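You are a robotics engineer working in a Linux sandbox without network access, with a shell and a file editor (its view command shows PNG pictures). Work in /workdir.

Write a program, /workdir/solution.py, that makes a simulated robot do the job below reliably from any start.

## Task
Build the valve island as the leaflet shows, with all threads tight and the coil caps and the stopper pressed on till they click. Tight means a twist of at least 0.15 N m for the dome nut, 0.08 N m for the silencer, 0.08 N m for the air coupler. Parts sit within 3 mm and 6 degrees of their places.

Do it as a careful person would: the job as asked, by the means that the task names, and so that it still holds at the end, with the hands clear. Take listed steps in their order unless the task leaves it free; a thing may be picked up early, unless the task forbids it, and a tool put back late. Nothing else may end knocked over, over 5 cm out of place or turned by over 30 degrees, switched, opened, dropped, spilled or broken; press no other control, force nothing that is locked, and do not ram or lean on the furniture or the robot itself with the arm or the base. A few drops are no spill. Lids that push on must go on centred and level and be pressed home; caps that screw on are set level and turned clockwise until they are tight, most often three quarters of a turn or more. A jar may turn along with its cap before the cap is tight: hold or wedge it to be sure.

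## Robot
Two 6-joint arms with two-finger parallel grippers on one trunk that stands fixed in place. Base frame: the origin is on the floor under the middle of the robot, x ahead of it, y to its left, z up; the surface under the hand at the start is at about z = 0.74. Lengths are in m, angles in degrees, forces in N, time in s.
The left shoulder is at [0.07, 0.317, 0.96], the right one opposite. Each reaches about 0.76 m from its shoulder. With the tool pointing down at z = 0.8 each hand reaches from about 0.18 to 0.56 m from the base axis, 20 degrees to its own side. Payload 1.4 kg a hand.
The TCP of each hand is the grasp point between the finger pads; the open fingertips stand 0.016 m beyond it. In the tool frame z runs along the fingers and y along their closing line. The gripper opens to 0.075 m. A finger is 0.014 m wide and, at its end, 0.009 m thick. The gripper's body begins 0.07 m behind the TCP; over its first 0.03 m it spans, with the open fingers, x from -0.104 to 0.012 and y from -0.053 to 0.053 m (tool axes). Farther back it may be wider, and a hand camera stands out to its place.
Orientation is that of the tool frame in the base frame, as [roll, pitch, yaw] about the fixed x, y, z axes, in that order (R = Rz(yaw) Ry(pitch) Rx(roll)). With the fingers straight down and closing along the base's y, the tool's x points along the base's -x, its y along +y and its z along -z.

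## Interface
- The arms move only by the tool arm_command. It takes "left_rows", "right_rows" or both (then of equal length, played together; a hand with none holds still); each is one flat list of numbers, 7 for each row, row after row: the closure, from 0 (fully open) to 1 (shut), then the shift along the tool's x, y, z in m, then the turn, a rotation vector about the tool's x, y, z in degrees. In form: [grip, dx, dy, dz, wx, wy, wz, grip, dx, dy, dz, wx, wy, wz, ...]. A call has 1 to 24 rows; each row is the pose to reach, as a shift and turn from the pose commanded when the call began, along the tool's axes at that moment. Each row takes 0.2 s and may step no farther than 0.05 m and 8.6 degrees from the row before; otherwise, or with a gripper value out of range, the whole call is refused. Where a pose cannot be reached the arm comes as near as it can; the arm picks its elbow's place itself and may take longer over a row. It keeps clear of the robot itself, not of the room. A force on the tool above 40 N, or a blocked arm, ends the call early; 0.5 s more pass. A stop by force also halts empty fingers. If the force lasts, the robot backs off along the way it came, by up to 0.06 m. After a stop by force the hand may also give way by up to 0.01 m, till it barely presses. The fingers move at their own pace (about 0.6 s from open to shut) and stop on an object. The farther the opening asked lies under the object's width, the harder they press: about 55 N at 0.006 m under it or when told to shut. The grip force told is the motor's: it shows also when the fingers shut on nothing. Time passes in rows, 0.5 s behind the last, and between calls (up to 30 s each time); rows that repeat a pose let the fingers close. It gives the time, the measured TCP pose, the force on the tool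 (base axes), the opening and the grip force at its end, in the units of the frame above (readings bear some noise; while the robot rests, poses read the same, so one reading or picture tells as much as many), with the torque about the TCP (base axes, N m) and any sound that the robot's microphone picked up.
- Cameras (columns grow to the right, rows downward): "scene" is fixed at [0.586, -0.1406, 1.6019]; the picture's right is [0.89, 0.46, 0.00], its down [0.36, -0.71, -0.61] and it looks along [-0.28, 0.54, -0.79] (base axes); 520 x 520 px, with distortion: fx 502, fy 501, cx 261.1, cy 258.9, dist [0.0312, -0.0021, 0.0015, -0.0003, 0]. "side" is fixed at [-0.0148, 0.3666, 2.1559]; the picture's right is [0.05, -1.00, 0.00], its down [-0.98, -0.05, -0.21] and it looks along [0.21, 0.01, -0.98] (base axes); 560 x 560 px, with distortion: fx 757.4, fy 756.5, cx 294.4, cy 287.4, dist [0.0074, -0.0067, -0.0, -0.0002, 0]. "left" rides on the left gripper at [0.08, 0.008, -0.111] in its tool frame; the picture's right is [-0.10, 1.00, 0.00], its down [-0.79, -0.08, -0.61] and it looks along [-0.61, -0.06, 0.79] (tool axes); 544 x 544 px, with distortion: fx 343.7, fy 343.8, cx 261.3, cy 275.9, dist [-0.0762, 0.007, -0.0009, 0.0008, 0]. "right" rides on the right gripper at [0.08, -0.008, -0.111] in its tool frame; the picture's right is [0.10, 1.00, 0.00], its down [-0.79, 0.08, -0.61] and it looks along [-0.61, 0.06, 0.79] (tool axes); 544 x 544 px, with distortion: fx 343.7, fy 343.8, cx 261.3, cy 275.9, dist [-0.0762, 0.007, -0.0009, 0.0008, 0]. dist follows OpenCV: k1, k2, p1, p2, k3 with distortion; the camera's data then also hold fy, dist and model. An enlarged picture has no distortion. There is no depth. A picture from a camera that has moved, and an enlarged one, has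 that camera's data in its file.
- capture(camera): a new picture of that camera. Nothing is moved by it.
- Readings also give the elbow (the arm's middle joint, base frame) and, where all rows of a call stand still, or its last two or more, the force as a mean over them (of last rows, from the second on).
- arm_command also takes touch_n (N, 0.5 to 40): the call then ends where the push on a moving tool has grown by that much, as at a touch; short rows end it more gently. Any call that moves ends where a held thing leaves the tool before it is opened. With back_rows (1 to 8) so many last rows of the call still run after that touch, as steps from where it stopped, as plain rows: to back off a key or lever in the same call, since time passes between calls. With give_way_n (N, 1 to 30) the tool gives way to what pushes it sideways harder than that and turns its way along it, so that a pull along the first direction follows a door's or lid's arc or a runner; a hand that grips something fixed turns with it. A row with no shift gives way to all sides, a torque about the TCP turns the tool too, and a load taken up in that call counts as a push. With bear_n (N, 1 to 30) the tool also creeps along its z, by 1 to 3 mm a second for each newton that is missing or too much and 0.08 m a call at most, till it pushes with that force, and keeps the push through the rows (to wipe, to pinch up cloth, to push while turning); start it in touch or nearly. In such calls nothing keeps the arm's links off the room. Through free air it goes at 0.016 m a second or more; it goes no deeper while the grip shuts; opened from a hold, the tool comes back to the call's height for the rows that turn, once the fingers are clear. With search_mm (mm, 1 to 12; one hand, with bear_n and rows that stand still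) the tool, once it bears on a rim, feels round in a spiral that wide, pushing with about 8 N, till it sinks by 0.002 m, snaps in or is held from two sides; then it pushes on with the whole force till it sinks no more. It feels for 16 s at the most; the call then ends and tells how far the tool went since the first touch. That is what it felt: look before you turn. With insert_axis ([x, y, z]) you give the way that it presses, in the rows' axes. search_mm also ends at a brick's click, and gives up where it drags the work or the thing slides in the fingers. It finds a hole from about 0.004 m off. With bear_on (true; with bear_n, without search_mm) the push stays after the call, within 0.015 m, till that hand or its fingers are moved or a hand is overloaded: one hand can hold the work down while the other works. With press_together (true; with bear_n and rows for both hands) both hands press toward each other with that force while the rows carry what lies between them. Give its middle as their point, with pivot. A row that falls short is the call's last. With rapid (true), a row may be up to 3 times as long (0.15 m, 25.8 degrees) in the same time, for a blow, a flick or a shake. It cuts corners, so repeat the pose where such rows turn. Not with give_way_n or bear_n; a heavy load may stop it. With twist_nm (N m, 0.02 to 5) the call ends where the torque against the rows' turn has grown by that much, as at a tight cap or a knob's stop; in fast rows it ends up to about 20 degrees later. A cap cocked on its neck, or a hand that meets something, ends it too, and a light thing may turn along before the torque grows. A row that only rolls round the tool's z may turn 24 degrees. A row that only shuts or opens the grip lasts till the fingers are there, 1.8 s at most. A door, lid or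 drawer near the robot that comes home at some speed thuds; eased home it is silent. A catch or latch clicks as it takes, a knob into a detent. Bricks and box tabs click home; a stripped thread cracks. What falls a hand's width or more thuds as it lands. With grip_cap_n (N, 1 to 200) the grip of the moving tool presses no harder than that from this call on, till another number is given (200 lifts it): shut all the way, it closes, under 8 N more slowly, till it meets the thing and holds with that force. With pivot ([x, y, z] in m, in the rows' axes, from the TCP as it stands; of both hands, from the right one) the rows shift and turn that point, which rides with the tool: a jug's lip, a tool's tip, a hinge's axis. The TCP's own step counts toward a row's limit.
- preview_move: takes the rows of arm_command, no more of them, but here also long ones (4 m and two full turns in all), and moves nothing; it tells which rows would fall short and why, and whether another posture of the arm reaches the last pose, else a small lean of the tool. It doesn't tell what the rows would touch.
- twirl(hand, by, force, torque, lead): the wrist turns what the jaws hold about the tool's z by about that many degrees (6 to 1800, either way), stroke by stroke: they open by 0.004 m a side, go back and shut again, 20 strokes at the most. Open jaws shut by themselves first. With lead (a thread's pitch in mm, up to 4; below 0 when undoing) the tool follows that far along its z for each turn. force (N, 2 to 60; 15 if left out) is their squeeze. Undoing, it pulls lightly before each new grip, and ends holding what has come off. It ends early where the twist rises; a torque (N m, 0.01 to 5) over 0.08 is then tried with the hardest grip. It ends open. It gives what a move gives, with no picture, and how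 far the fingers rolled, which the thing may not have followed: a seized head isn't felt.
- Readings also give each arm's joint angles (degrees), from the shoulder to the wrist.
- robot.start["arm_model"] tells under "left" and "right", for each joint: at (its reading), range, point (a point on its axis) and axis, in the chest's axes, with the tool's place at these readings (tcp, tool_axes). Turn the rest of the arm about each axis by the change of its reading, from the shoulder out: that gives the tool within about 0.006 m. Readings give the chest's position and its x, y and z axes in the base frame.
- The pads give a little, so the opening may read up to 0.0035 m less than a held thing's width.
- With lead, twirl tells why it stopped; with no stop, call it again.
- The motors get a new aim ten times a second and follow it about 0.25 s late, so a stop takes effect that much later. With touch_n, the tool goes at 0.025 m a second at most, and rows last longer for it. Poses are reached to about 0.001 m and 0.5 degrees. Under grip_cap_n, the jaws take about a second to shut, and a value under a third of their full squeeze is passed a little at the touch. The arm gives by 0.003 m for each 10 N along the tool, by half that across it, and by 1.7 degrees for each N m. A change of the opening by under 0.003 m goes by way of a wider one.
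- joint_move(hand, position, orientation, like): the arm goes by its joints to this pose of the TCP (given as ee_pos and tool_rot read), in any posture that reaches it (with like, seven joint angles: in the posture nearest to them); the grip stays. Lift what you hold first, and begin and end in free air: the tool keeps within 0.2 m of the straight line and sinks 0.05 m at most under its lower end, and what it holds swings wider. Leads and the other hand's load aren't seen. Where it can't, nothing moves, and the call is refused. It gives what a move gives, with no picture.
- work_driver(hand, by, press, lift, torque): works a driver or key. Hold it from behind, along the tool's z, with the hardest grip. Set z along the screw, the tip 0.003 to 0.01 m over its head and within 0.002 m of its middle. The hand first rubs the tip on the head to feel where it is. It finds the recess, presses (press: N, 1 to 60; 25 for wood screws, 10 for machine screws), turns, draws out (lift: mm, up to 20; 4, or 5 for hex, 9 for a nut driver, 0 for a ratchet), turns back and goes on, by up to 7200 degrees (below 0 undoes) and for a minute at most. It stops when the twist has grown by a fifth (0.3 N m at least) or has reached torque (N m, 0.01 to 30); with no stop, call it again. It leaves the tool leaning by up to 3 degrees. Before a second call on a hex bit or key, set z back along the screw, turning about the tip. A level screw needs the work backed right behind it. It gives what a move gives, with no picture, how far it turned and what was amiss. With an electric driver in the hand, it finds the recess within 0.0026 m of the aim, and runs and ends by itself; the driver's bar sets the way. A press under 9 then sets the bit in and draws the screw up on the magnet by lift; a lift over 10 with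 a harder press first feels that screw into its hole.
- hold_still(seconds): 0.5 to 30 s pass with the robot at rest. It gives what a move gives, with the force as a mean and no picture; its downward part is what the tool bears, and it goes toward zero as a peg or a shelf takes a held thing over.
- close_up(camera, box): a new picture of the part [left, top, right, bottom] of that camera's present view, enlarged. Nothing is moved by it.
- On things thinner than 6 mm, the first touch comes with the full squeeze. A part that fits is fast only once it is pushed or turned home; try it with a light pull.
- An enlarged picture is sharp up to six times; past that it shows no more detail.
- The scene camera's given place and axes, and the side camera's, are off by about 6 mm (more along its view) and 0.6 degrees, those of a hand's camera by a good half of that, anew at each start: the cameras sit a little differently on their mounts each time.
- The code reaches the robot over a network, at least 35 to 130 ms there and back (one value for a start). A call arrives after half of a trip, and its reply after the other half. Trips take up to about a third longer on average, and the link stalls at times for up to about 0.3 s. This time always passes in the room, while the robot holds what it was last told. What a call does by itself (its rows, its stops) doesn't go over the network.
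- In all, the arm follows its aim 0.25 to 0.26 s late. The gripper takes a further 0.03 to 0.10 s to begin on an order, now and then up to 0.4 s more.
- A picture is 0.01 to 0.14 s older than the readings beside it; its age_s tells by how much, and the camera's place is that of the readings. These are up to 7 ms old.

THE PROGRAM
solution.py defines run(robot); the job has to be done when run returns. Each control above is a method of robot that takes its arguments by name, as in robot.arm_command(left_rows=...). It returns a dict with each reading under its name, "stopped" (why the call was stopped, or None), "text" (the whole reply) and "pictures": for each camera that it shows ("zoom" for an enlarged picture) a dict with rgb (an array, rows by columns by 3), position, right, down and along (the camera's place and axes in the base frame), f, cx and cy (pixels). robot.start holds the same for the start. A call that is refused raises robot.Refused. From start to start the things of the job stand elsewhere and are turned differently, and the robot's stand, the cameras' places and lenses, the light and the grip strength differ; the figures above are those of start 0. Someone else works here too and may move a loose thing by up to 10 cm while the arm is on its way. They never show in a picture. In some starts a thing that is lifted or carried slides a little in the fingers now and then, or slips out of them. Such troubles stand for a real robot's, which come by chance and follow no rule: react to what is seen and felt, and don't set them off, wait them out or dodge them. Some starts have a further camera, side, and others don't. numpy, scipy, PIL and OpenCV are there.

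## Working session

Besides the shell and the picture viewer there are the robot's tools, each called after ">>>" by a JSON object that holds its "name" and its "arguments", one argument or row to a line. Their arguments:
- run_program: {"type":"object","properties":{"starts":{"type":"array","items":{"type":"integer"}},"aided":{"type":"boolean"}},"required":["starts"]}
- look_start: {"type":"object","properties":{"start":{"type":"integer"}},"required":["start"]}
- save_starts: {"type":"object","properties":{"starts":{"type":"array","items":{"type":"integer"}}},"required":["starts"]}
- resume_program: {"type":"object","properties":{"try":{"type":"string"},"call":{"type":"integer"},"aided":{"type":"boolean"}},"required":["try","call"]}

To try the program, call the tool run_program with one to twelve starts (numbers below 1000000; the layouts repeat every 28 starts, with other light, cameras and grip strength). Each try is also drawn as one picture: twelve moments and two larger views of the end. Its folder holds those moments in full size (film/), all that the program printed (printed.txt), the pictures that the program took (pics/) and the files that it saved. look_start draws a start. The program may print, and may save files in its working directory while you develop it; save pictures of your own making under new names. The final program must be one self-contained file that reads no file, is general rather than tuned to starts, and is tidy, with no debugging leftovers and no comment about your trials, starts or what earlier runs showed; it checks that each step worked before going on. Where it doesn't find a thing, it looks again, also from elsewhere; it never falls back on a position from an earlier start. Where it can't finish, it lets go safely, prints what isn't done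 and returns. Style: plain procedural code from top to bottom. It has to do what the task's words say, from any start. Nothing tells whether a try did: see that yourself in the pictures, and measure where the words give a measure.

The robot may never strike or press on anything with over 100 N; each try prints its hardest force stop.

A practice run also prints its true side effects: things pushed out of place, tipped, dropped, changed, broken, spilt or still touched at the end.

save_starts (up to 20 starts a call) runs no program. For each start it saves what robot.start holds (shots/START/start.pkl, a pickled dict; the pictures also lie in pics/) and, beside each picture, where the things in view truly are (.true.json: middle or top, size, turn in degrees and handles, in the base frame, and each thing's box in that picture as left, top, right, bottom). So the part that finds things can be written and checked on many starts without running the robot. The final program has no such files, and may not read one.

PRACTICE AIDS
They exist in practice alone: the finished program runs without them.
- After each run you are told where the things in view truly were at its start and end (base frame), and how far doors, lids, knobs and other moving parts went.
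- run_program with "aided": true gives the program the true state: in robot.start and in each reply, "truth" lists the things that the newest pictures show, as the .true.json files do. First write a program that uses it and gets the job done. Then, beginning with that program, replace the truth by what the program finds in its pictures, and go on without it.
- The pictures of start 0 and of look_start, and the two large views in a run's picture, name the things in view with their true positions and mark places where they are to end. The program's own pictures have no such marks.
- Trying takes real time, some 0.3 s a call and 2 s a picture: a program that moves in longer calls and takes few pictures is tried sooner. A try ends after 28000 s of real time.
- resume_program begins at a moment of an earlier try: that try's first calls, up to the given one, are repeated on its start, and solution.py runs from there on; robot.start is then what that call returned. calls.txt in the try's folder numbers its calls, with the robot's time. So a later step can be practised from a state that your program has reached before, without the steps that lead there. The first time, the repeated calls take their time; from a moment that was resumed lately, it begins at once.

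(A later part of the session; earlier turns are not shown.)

View /workdir/pics/s.png

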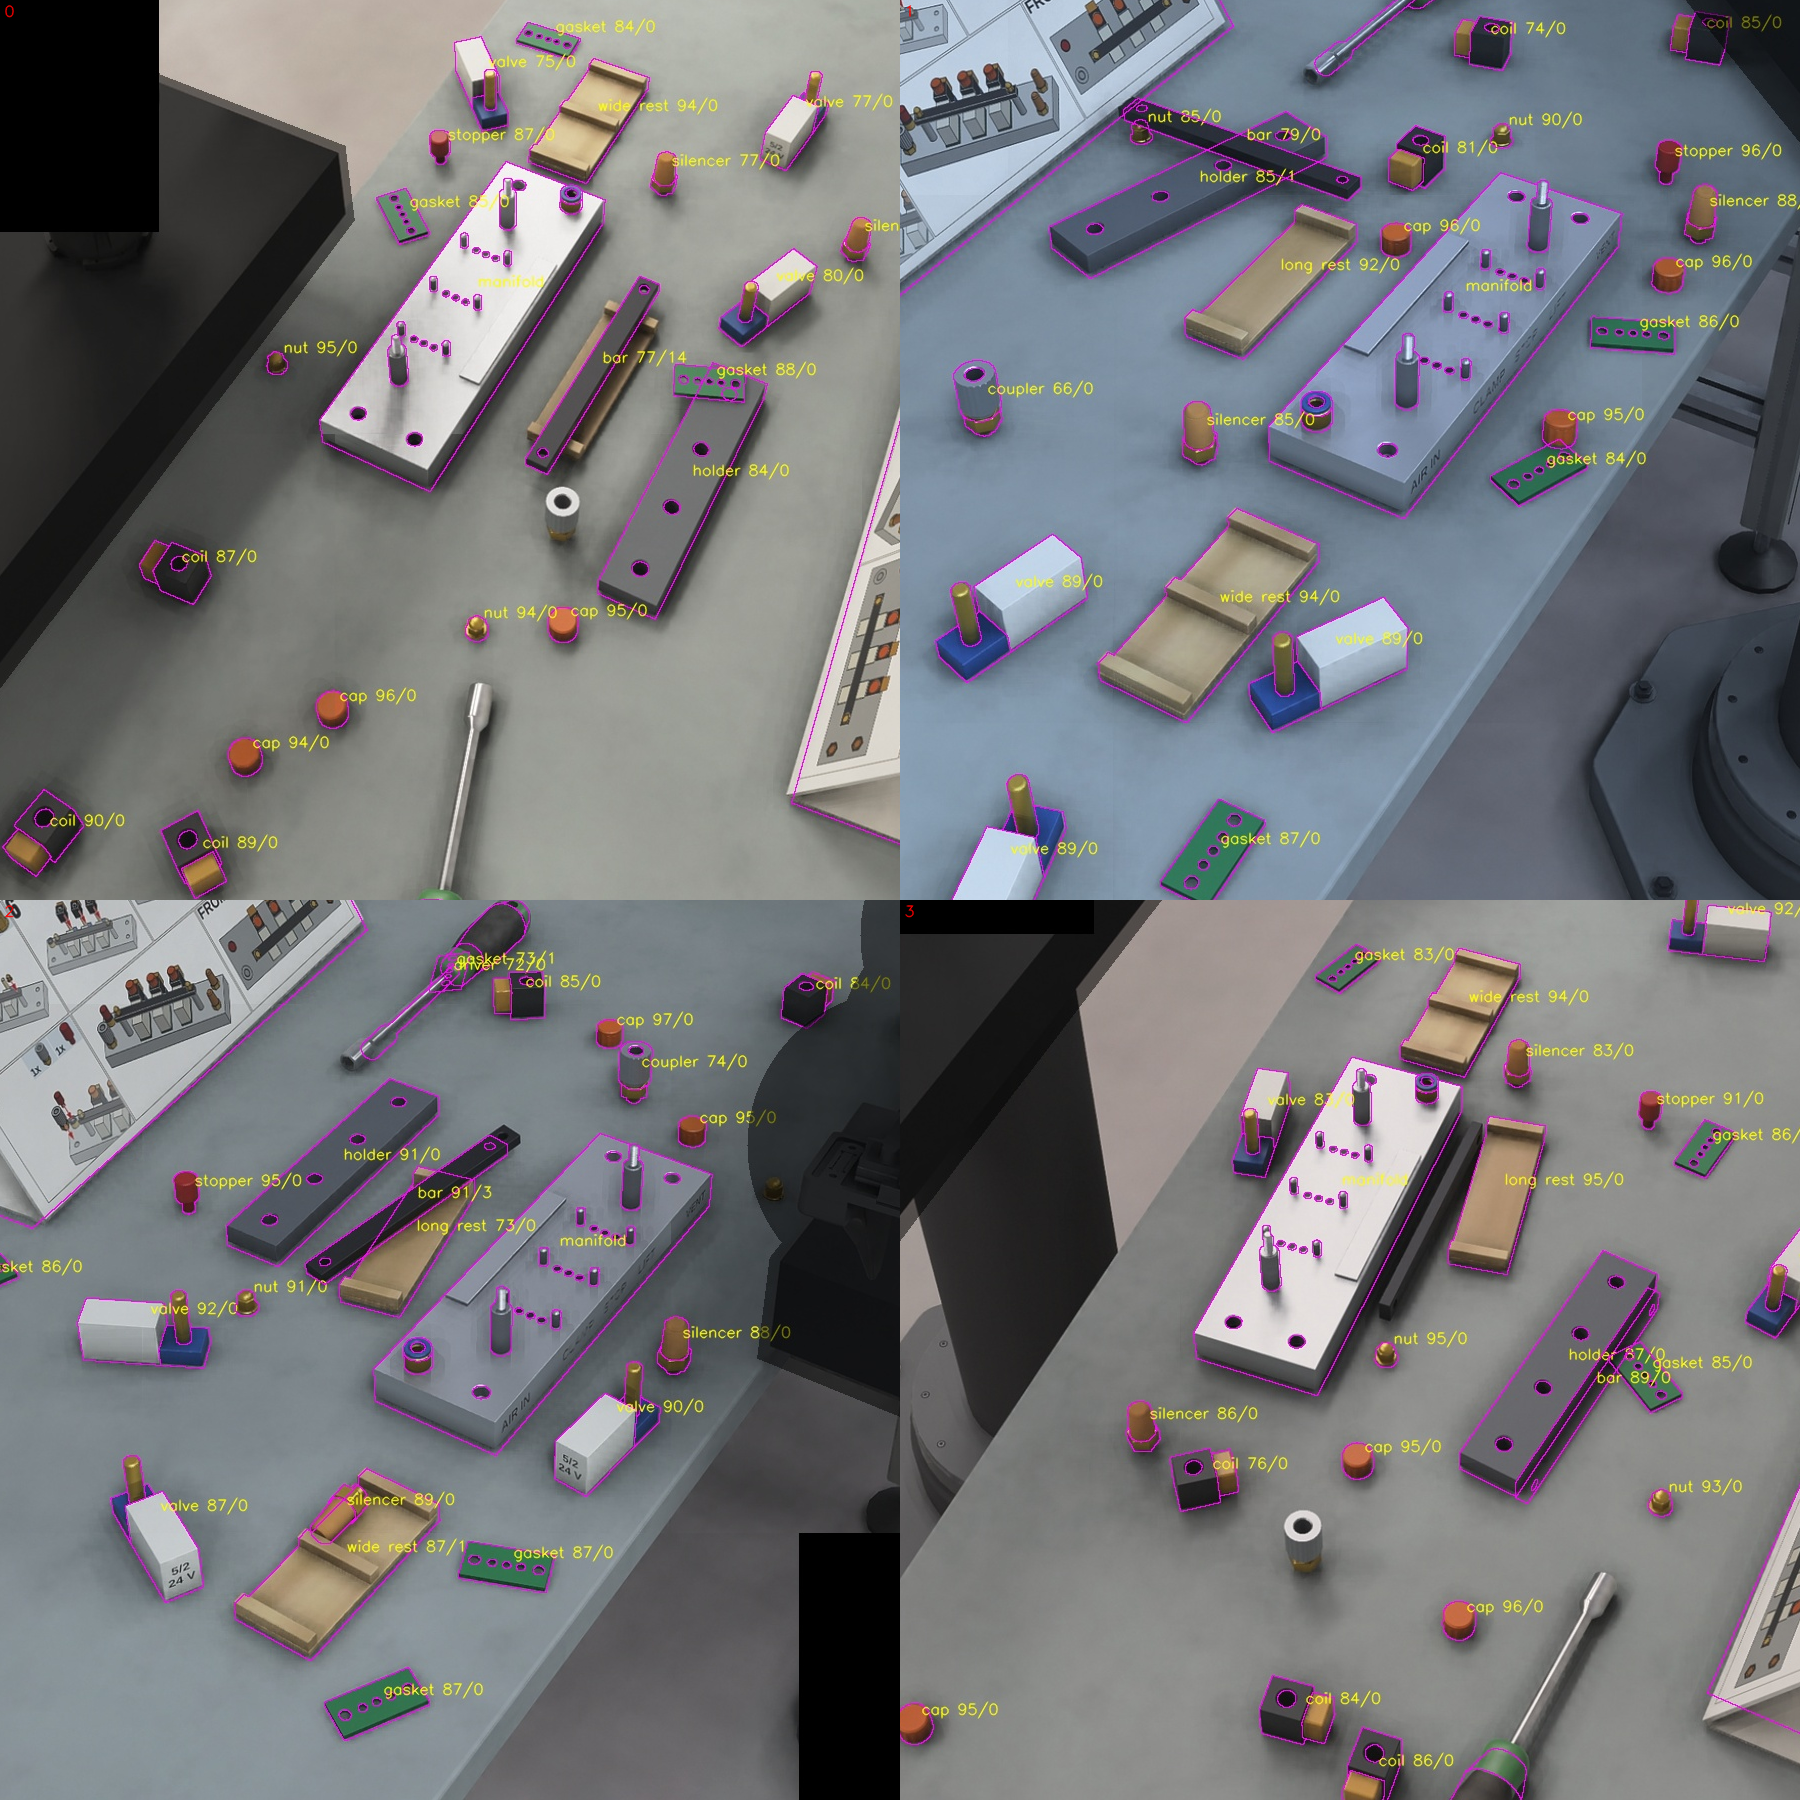

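```bash
cd /workdir; wc -l src/*.py dev/*.py; cat src/a_geometry.py src/b_shapes.py
```

```text
   166 src/a_geometry.py
   147 src/b_shapes.py
    42 src/c_colours.py
   350 src/d_vision.py
   151 src/e_calibration.py
   129 src/f_motion.py
   266 src/g_finding.py
   167 src/h_looking.py
   205 src/i_routes.py
    66 dev/base0.py
     4 dev/build.py
    36 dev/cal1.py
    46 dev/cal2.py
    23 dev/cal3.py
    15 dev/cal4.py
    44 dev/colour0.py
    10 dev/data.py
    20 dev/det.py
    55 dev/dims.py
    20 dev/ed.py
   123 dev/eng0.py
    23 dev/exp1.py
    47 dev/exp2.py
    28 dev/exp3.py
    21 dev/exp4.py
    11 dev/exp5.py
    19 dev/gmm.py
    11 dev/kin0.py
  1623 dev/prog.py
    66 dev/rig.py
     6 dev/sh.py
    16 dev/sheet.py
    17 dev/t.py
    58 dev/train.py
    24 dev/truecam.py
    48 dev/util.py
  4103 total
"""Builds the valve island with two soft arms, guided by the cameras on the hands.

The program calibrates each arm against the manifold, finds the parts by matching
solid models to its pictures, plans grasps that suit both the pick and the fit,
and checks each part on the manifold before it goes on to the next.
"""
import itertools
from types import SimpleNamespace as Record

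import cv2
import numpy as np
from scipy.spatial.transform import Rotation

MM = 1e-3
DEG = np.pi / 180
TABLE = 0.74
UP = np.array([0.0, 0.0, 1.0])


# ---------------------------------------------------------------- poses

def turn(axis, angle):
    """Rotation about the x (0), y (1) or z (2) axis."""
    c, s = np.cos(angle), np.sin(angle)
    if axis == 0:
        return np.array([[1, 0, 0], [0, c, -s], [0, s, c]])
    if axis == 1:
        return np.array([[c, 0, s], [0, 1, 0], [-s, 0, c]])
    return np.array([[c, -s, 0], [s, c, 0], [0, 0, 1]])


def pose(R=np.eye(3), p=(0, 0, 0)):
    T = np.eye(4)
    T[:3, :3] = R
    T[:3, 3] = p
    return T


def inverse(T):
    return pose(T[:3, :3].T, -T[:3, :3].T @ T[:3, 3])


def apply(T, points):
    return points @ T[:3, :3].T + T[:3, 3]


def shift(x):
    """The pose for a shift and a rotation vector."""
    return pose(cv2.Rodrigues(np.array(x[3:6], float))[0], x[:3])


def unshift(T):
    return np.concatenate([T[:3, 3], Rotation.from_matrix(T[:3, :3]).as_rotvec()])


def moved(T, step):
    return pose(T[:3, :3], T[:3, 3] + step)


def spun(T, angle, centre=None):
    """T turned about the vertical through centre."""
    centre = T[:3, 3] if centre is None else centre
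    R = turn(2, angle)
    return pose(R @ T[:3, :3], centre + R @ (T[:3, 3] - centre))


def norm(v):
    return np.sqrt((np.asarray(v) ** 2).sum(-1))


def slope(function, x, columns=None):
    """Jacobian of a function by finite differences."""
    base = function(x)
    J = np.zeros((len(base), len(x)))
    for k in range(len(x)) if columns is None else columns:
        step = x.copy()
        step[k] += 1e-5
        J[:, k] = (function(step) - base) / 1e-5
    return J


def spread_about(T, centre, doubt):
    """The covariance, in a pose's own frame, of shifts along the base axes and turns about them through centre."""
    own = inverse(T) @ pose(p=centre)
    A = slope(lambda x: unshift(own @ shift(x) @ inverse(own)), np.zeros(6)) * doubt
    return A @ A.T


# ---------------------------------------------------------------- the arms

SIDE = {"left": 1, "right": -1}
LOWEST = np.array([-125, -80, 21, -88, -88, -118]) * DEG
HIGHEST = np.array([125, 115, 170, 88, 88, 118]) * DEG
STIFFNESS = np.array([80.0, 80, 80, 10, 10, 10])
FINGERS_DOWN = np.diag([-1.0, 1, -1])
UPPER_ARM = 0.264
FOREARM = np.array([0.245, 0, 0.06])
WRIST = 0.0741
WRIST_TO_TCP = np.array([-0.044, 0, -0.1662])
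FULL_OPENING = 0.075


def shoulder(hand):
    return np.array([0.06, 0.3 * SIDE[hand], 0.96])


def linkage(hand, q):
    """The TCP's pose, and each joint's axis and a point on it."""
    heading = turn(2, q[0])
    upper = heading @ turn(1, q[1])
    fore = upper @ turn(1, q[2] - np.pi / 2)
    pitch = fore @ turn(1, q[3] - np.pi / 2)
    roll = pitch @ turn(0, q[4]) @ turn(2, q[5])
    p0 = shoulder(hand)
    p1 = p0 + heading[:, 0] * 0.02
    p2 = p1 + upper[:, 2] * UPPER_ARM
    p3 = p2 + fore @ FOREARM
    p4 = p3 - pitch[:, 2] * WRIST
    axes = np.array([UP, heading[:, 1], heading[:, 1], heading[:, 1], pitch[:, 0], roll[:, 2]])
    return pose(roll @ FINGERS_DOWN, p4 + roll @ WRIST_TO_TCP), axes, np.array([p0, p1, p2, p3, p4, p4])


def forward(hand, q):
    return linkage(hand, q)[0]


def jacobian(hand, q):
    T, axes, points = linkage(hand, q)
    return np.vstack([np.cross(axes, T[:3, 3] - points).T, axes.T])


def backward(hand, T):
    """Joint angles for one TCP pose or for many; the elbow is straight where it is out of reach."""
    R = T[..., :3, :3] @ FINGERS_DOWN
    wrist = T[..., :3, 3] - R @ WRIST_TO_TCP - shoulder(hand)
    heading = np.arctan2(wrist[..., 1], wrist[..., 0])
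    c, s = np.cos(heading)[..., None], np.sin(heading)[..., None]
    ahead, across = c * R[..., 0, :] + s * R[..., 1, :], c * R[..., 1, :] - s * R[..., 0, :]
    pitch = np.arctan2(ahead[..., 2], R[..., 2, 2])
    out = np.hypot(wrist[..., 0], wrist[..., 1]) - 0.02 + WRIST * np.sin(pitch)
    up = wrist[..., 2] + WRIST * np.cos(pitch)
    fore = norm(FOREARM)
    bend = np.arccos(np.clip((out ** 2 + up ** 2 - UPPER_ARM ** 2 - fore ** 2) / (2 * UPPER_ARM * fore), -1, 1))
    lift = np.arctan2(out, up) - np.arctan2(fore * np.sin(bend), UPPER_ARM + fore * np.cos(bend))
    elbow = bend + np.arctan2(FOREARM[2], FOREARM[0])
    return np.stack([heading, lift, elbow, pitch + np.pi - lift - elbow,
                     -np.arcsin(np.clip(across[..., 2], -1, 1)), np.arctan2(across[..., 0], across[..., 1])], -1)


def weight_torque(q):
    """Torque of the arm's own weight on each joint, for one posture or for many."""
    lift, fore, pitch = q[..., 1], q[..., 1] + q[..., 2] - np.pi / 2, q[..., 1] + q[..., 2] + q[..., 3] - np.pi
    wrist = 0.147 * np.cos(pitch) - np.sin(pitch) * (1.02 + 0.55 * np.cos(q[..., 4]))
    elbow = wrist + 20.6 * (FOREARM[0] * np.cos(fore) + FOREARM[2] * np.sin(fore))
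    return np.stack([0 * lift, elbow + 8.16 * np.sin(lift), elbow, wrist,
                     -0.55 * np.sin(q[..., 4]) * np.cos(pitch), 0 * lift], -1)


def joints_read(reply, hand):
    q, side = np.array(reply[hand + "_joint angles"]) * DEG, SIDE[hand]
    return np.array([-side * q[0], q[1], q[3], q[4], side * (q[5] - np.pi / 2), side * q[6]])


def pointing(p, yaw, tilt=0.0):
    """Fingers down at p, the camera looking toward yaw; a positive tilt raises its gaze."""
    return pose(turn(2, yaw) @ turn(1, -tilt) @ FINGERS_DOWN, p)


# ---------------------------------------------------------------- solid models (given in mm)

def circle(n, phase=0.0):
    angle = phase + np.arange(n) * 2 * np.pi / n
    return np.c_[np.cos(angle), np.sin(angle)]


def prism(lower, upper, z0, z1, stuff, holes=(), round_=None):
    """A convex solid between two outlines. A hole is (x, y, radius, height of its floor)."""
    a = np.c_[lower, np.full(len(lower), z0)] * MM
    b = np.c_[upper, np.full(len(upper), z1)] * MM
    sides = np.cross(np.roll(a, -1, 0) - a, b - a)
    sides /= norm(sides)[:, None]
    corners = np.vstack([a, b])
    middle = corners.mean(0)
    return Record(a=a, b=b, z0=z0 * MM, z1=z1 * MM, stuff=stuff, round=round_, corners=corners, middle=middle,
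                  normals=np.vstack([UP, -UP, sides]), offsets=np.r_[z1 * MM, -z0 * MM, (sides * a).sum(1)],
                  holes=np.array(holes, float).reshape(-1, 4) * MM, radius=norm(corners - middle).max())


def rectangle(x0, x1, y0, y1):
    return np.array([[x0, y0], [x1, y0], [x1, y1], [x0, y1]], float)


def block(x0, x1, y0, y1, z0, z1, stuff, holes=()):
    return prism(rectangle(x0, x1, y0, y1), rectangle(x0, x1, y0, y1), z0, z1, stuff, holes)


def cone(r0, r1, z0, z1, stuff, at=(0, 0), bore=None):
    rim = circle(20) * 1.006
    holes = [(*at, *bore)] if bore else ()
    return prism(at + rim * r0, at + rim * r1, z0, z1, stuff, holes, np.array([*at, r0, r1]) * MM)


def hexagon(across_flats, z0, z1, stuff):
    outline = circle(6) * across_flats / np.sqrt(3)
    return prism(outline, outline, z0, z1, stuff)


def model(solids, sign=(), symmetry=1, lying=()):
    """sign: the stuffs that betray the thing; lying: the own directions that may point up, besides z."""
    corners = np.vstack([s.corners for s in solids])
    middle = (corners.min(0) + corners.max(0)) / 2
    parting = np.zeros((len(solids), len(solids), 4))
    for (i, a), (j, b) in itertools.permutations(enumerate(solids), 2):
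        normals, offsets = np.vstack([a.normals, -b.normals]), np.r_[a.offsets, -b.offsets]
        k = ((b.corners @ normals.T).min(0) - (a.corners @ normals.T).max(0)).argmax()
        parting[i, j] = *normals[k], offsets[k]
    rims = [(i, np.c_[(x, y) + r * circle(12), np.full(12, z)], z == s.z1)
            for i, s in enumerate(solids) for x, y, r, floor in s.holes
            for z in (s.z1, s.z0)[:1 + (floor <= s.z0)] if r > 0]
    return Record(solids=solids, sign=sign, symmetry=symmetry, lying=np.array(lying, float).reshape(-1, 3),
                  corners=corners, middle=middle, radius=norm(corners - middle).max(), parting=parting, rims=rims,
                  points=np.vstack([corners] + [rim for _, rim, _ in rims]),
                  ends=np.cumsum([0] + [len(s.corners) for s in solids] + [12] * len(rims)))


PLATE = 26
STATIONS = (-46, 0, 46)
STUDS = ((-80, -12), (80, -12))
VENTS = ((118, -22), (118, 22))
AIR_IN = (-118, -22)
FITTING = (-118, 22)
ROUND = 0

MODELS = {
    "manifold": model(
        [block(-135, 135, -42, 42, 0, PLATE, "alu",
               [(x, y, 2.45, PLATE - 1) for x in STATIONS for y in (-20, -12, -4)]
               + [(x, y, 5, PLATE - 10) for x, y in (*VENTS, AIR_IN)]),
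         block(-60, 60, 24, 40, PLATE, PLATE + 3, "alu")]
        + [cone(2.45, 2.45, PLATE, PLATE + 11, "steel", (x, y)) for x in STATIONS for y in (-30, 6)]
        + [cone(6, 6, PLATE, 58, "steel", at) for at in STUDS]
        + [cone(2.9, 2.9, 58, 72, "steel", at) for at in STUDS]
        + [cone(8, 8, PLATE, PLATE + 11, "brass", FITTING), cone(8, 8, PLATE + 11, PLATE + 14, "blue", FITTING, (4, PLATE + 12))],
        sign=["blue"]),
    "gasket": model(
        [block(-12, 12, -24, 24, 0, 3, "green",
               [(0, y, 2.95, 0) for y in (-18, 18)] + [(0, y, 2.2, 0) for y in (-8, 0, 8)])],
        sign=["green"], symmetry=2),
    "valve": model(
        [block(-11, 11, -24, 24, 0, 30.5, "white"), block(-11, 11, 24, 50, 0, 12, "blue"),
         cone(4.35, 4.35, 12, 48, "brass", (0, 37))],
        sign=["blue"], lying=[(1, 0, 0), (-1, 0, 0), (0, 1, 0)]),
    "bar": model(
        [block(-89, 89, -8, 8, 0, 8, "black", [(x, 0, 3.35, 0) for x in (-80, 80)])],
        sign=["black"], symmetry=2, lying=[(0, 1, 0)]),
    "nut": model(
        [cone(7, 7, 0, 1.1, "brass"), hexagon(10, 1.1, 9.3, "brass"),
         cone(4.7, 3.7, 9.3, 11.8, "brass"), cone(3.7, 1.5, 11.8, 13, "brass")],
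        sign=["brass"], symmetry=6, lying=[(0, 1, 0.25)]),
    "coil": model(
        [block(-11, 11, -12, 12, 0, 26, "black", [(0, 0, 4.9, 0)]), block(-9.4, 9.4, 12, 24, 4.5, 22.3, "amber")],
        sign=["amber"], lying=[(1, 0, 0), (0, 1, 0)]),
    "cap": model(
        [cone(9, 9, 0, 12, "orange"), cone(9, 8, 12, 13, "orange")],
        sign=["orange"], symmetry=ROUND, lying=[(0, 1, 0)]),
    "silencer": model(
        [cone(4.4, 4.4, 0, 6, "brass"), hexagon(17, 6, 15, "brass"),
         cone(8, 6.8, 15, 36, "copper"), cone(6.8, 5, 36, 38, "copper")],
        sign=["copper"], symmetry=6, lying=[(0, 1, 0.06)]),
    "coupler": model(
        [cone(4.5, 4.5, 0, 6, "brass"), hexagon(17, 6, 15, "brass"),
         cone(8.5, 8.5, 15, 17.6, "steel"), cone(10.9, 10.9, 17.6, 41.5, "steel", bore=(5, 30))],
        sign=["brass"], symmetry=6, lying=[(0, 1, 0)]),
    "stopper": model(
        [cone(3.9, 3.9, 0, 11, "red"), cone(7.5, 7.5, 11, 26, "red")],
        sign=["red"], symmetry=ROUND, lying=[(0, 1, 0), (0, 0, -1)]),
    "long rest": model(
        [block(-64, 64, -20, 20, 0, 6, "wood")] + [block(x, x + 8, -20, 20, 6, 14, "wood") for x in (-64, 56)],
        sign=["wood"], symmetry=2),
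    "wide rest": model(
        [block(-60, 60, -25, 25, 0, 6, "wood")] + [block(x, x + 8, -25, 25, 6, 12, "wood") for x in (-60, -4, 52)],
        sign=["wood"], symmetry=2),
    "holder": model(
        [block(-96, 96, -20, 20, 0, 16, "slate", [(x, 0, 5, 5) for x in (-76.5, -25.5, 25.5, 76.5)])],
        sign=["slate"], symmetry=2),
    "driver": model(
        [cone(6.7, 6.7, 0, 26, "steel"), cone(3.8, 3.8, 26, 127, "steel"), cone(11.5, 12.5, 127, 149, "green"),
         cone(12.5, 16.3, 149, 175, "rubber"), cone(16.3, 16.7, 175, 211, "rubber"), cone(16.7, 11.5, 211, 229, "green")],
        sign=["rubber"], symmetry=ROUND, lying=[(0, 1, -0.055)]),
    "leaflet": model(
        [prism(rectangle(-211, 211, 0, 220), rectangle(-211, 211, 150, 152), 0, 260, "white")],
        sign=["white"]),
}


def finger(side, width):
    """One finger in the tool frame, from its tip back to the carriage."""
    sections = [(15.3, -6, 5.6, 0, 1.9), (0, -14, 6.2, 0.5, 5.8), (-12, -27, 6.6, 1, 10),
                (-28, -47, 7.2, 1.6, 15.5), (-44, -95, 8, 2.2, 21), (-54, -95, 8.5, 2.6, 24), (-72, -95, 8.5, 2.6, 24)]
    outlines = [rectangle(x0, x1, *sorted(side * (width / 2 / MM + np.array([y0, y1]))))
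                for _, x0, x1, y0, y1 in sections]
    return [prism(outlines[k + 1], outlines[k], sections[k + 1][0], sections[k][0], "black")
            for k in range(len(sections) - 1)]


def gripper(width):
    """The solids of the gripper that its own camera sees; the fingertips come first."""
    near, far = finger(1, width), finger(-1, width)
    carriage = block(-2, 9, -width / 2 / MM - 24, width / 2 / MM + 24, -76, -62, "black")
    return [near[0], far[0], *near[1:], *far[1:], carriage, block(-104, 12, -54, 54, -200, -72, "black")]


PLATFORM_TILES = [model([block(x, x + 85, y, y + 87, 793, 869, "black")]) for x in (-85, 0, 85) for y in range(-435, 435, 87)]
```

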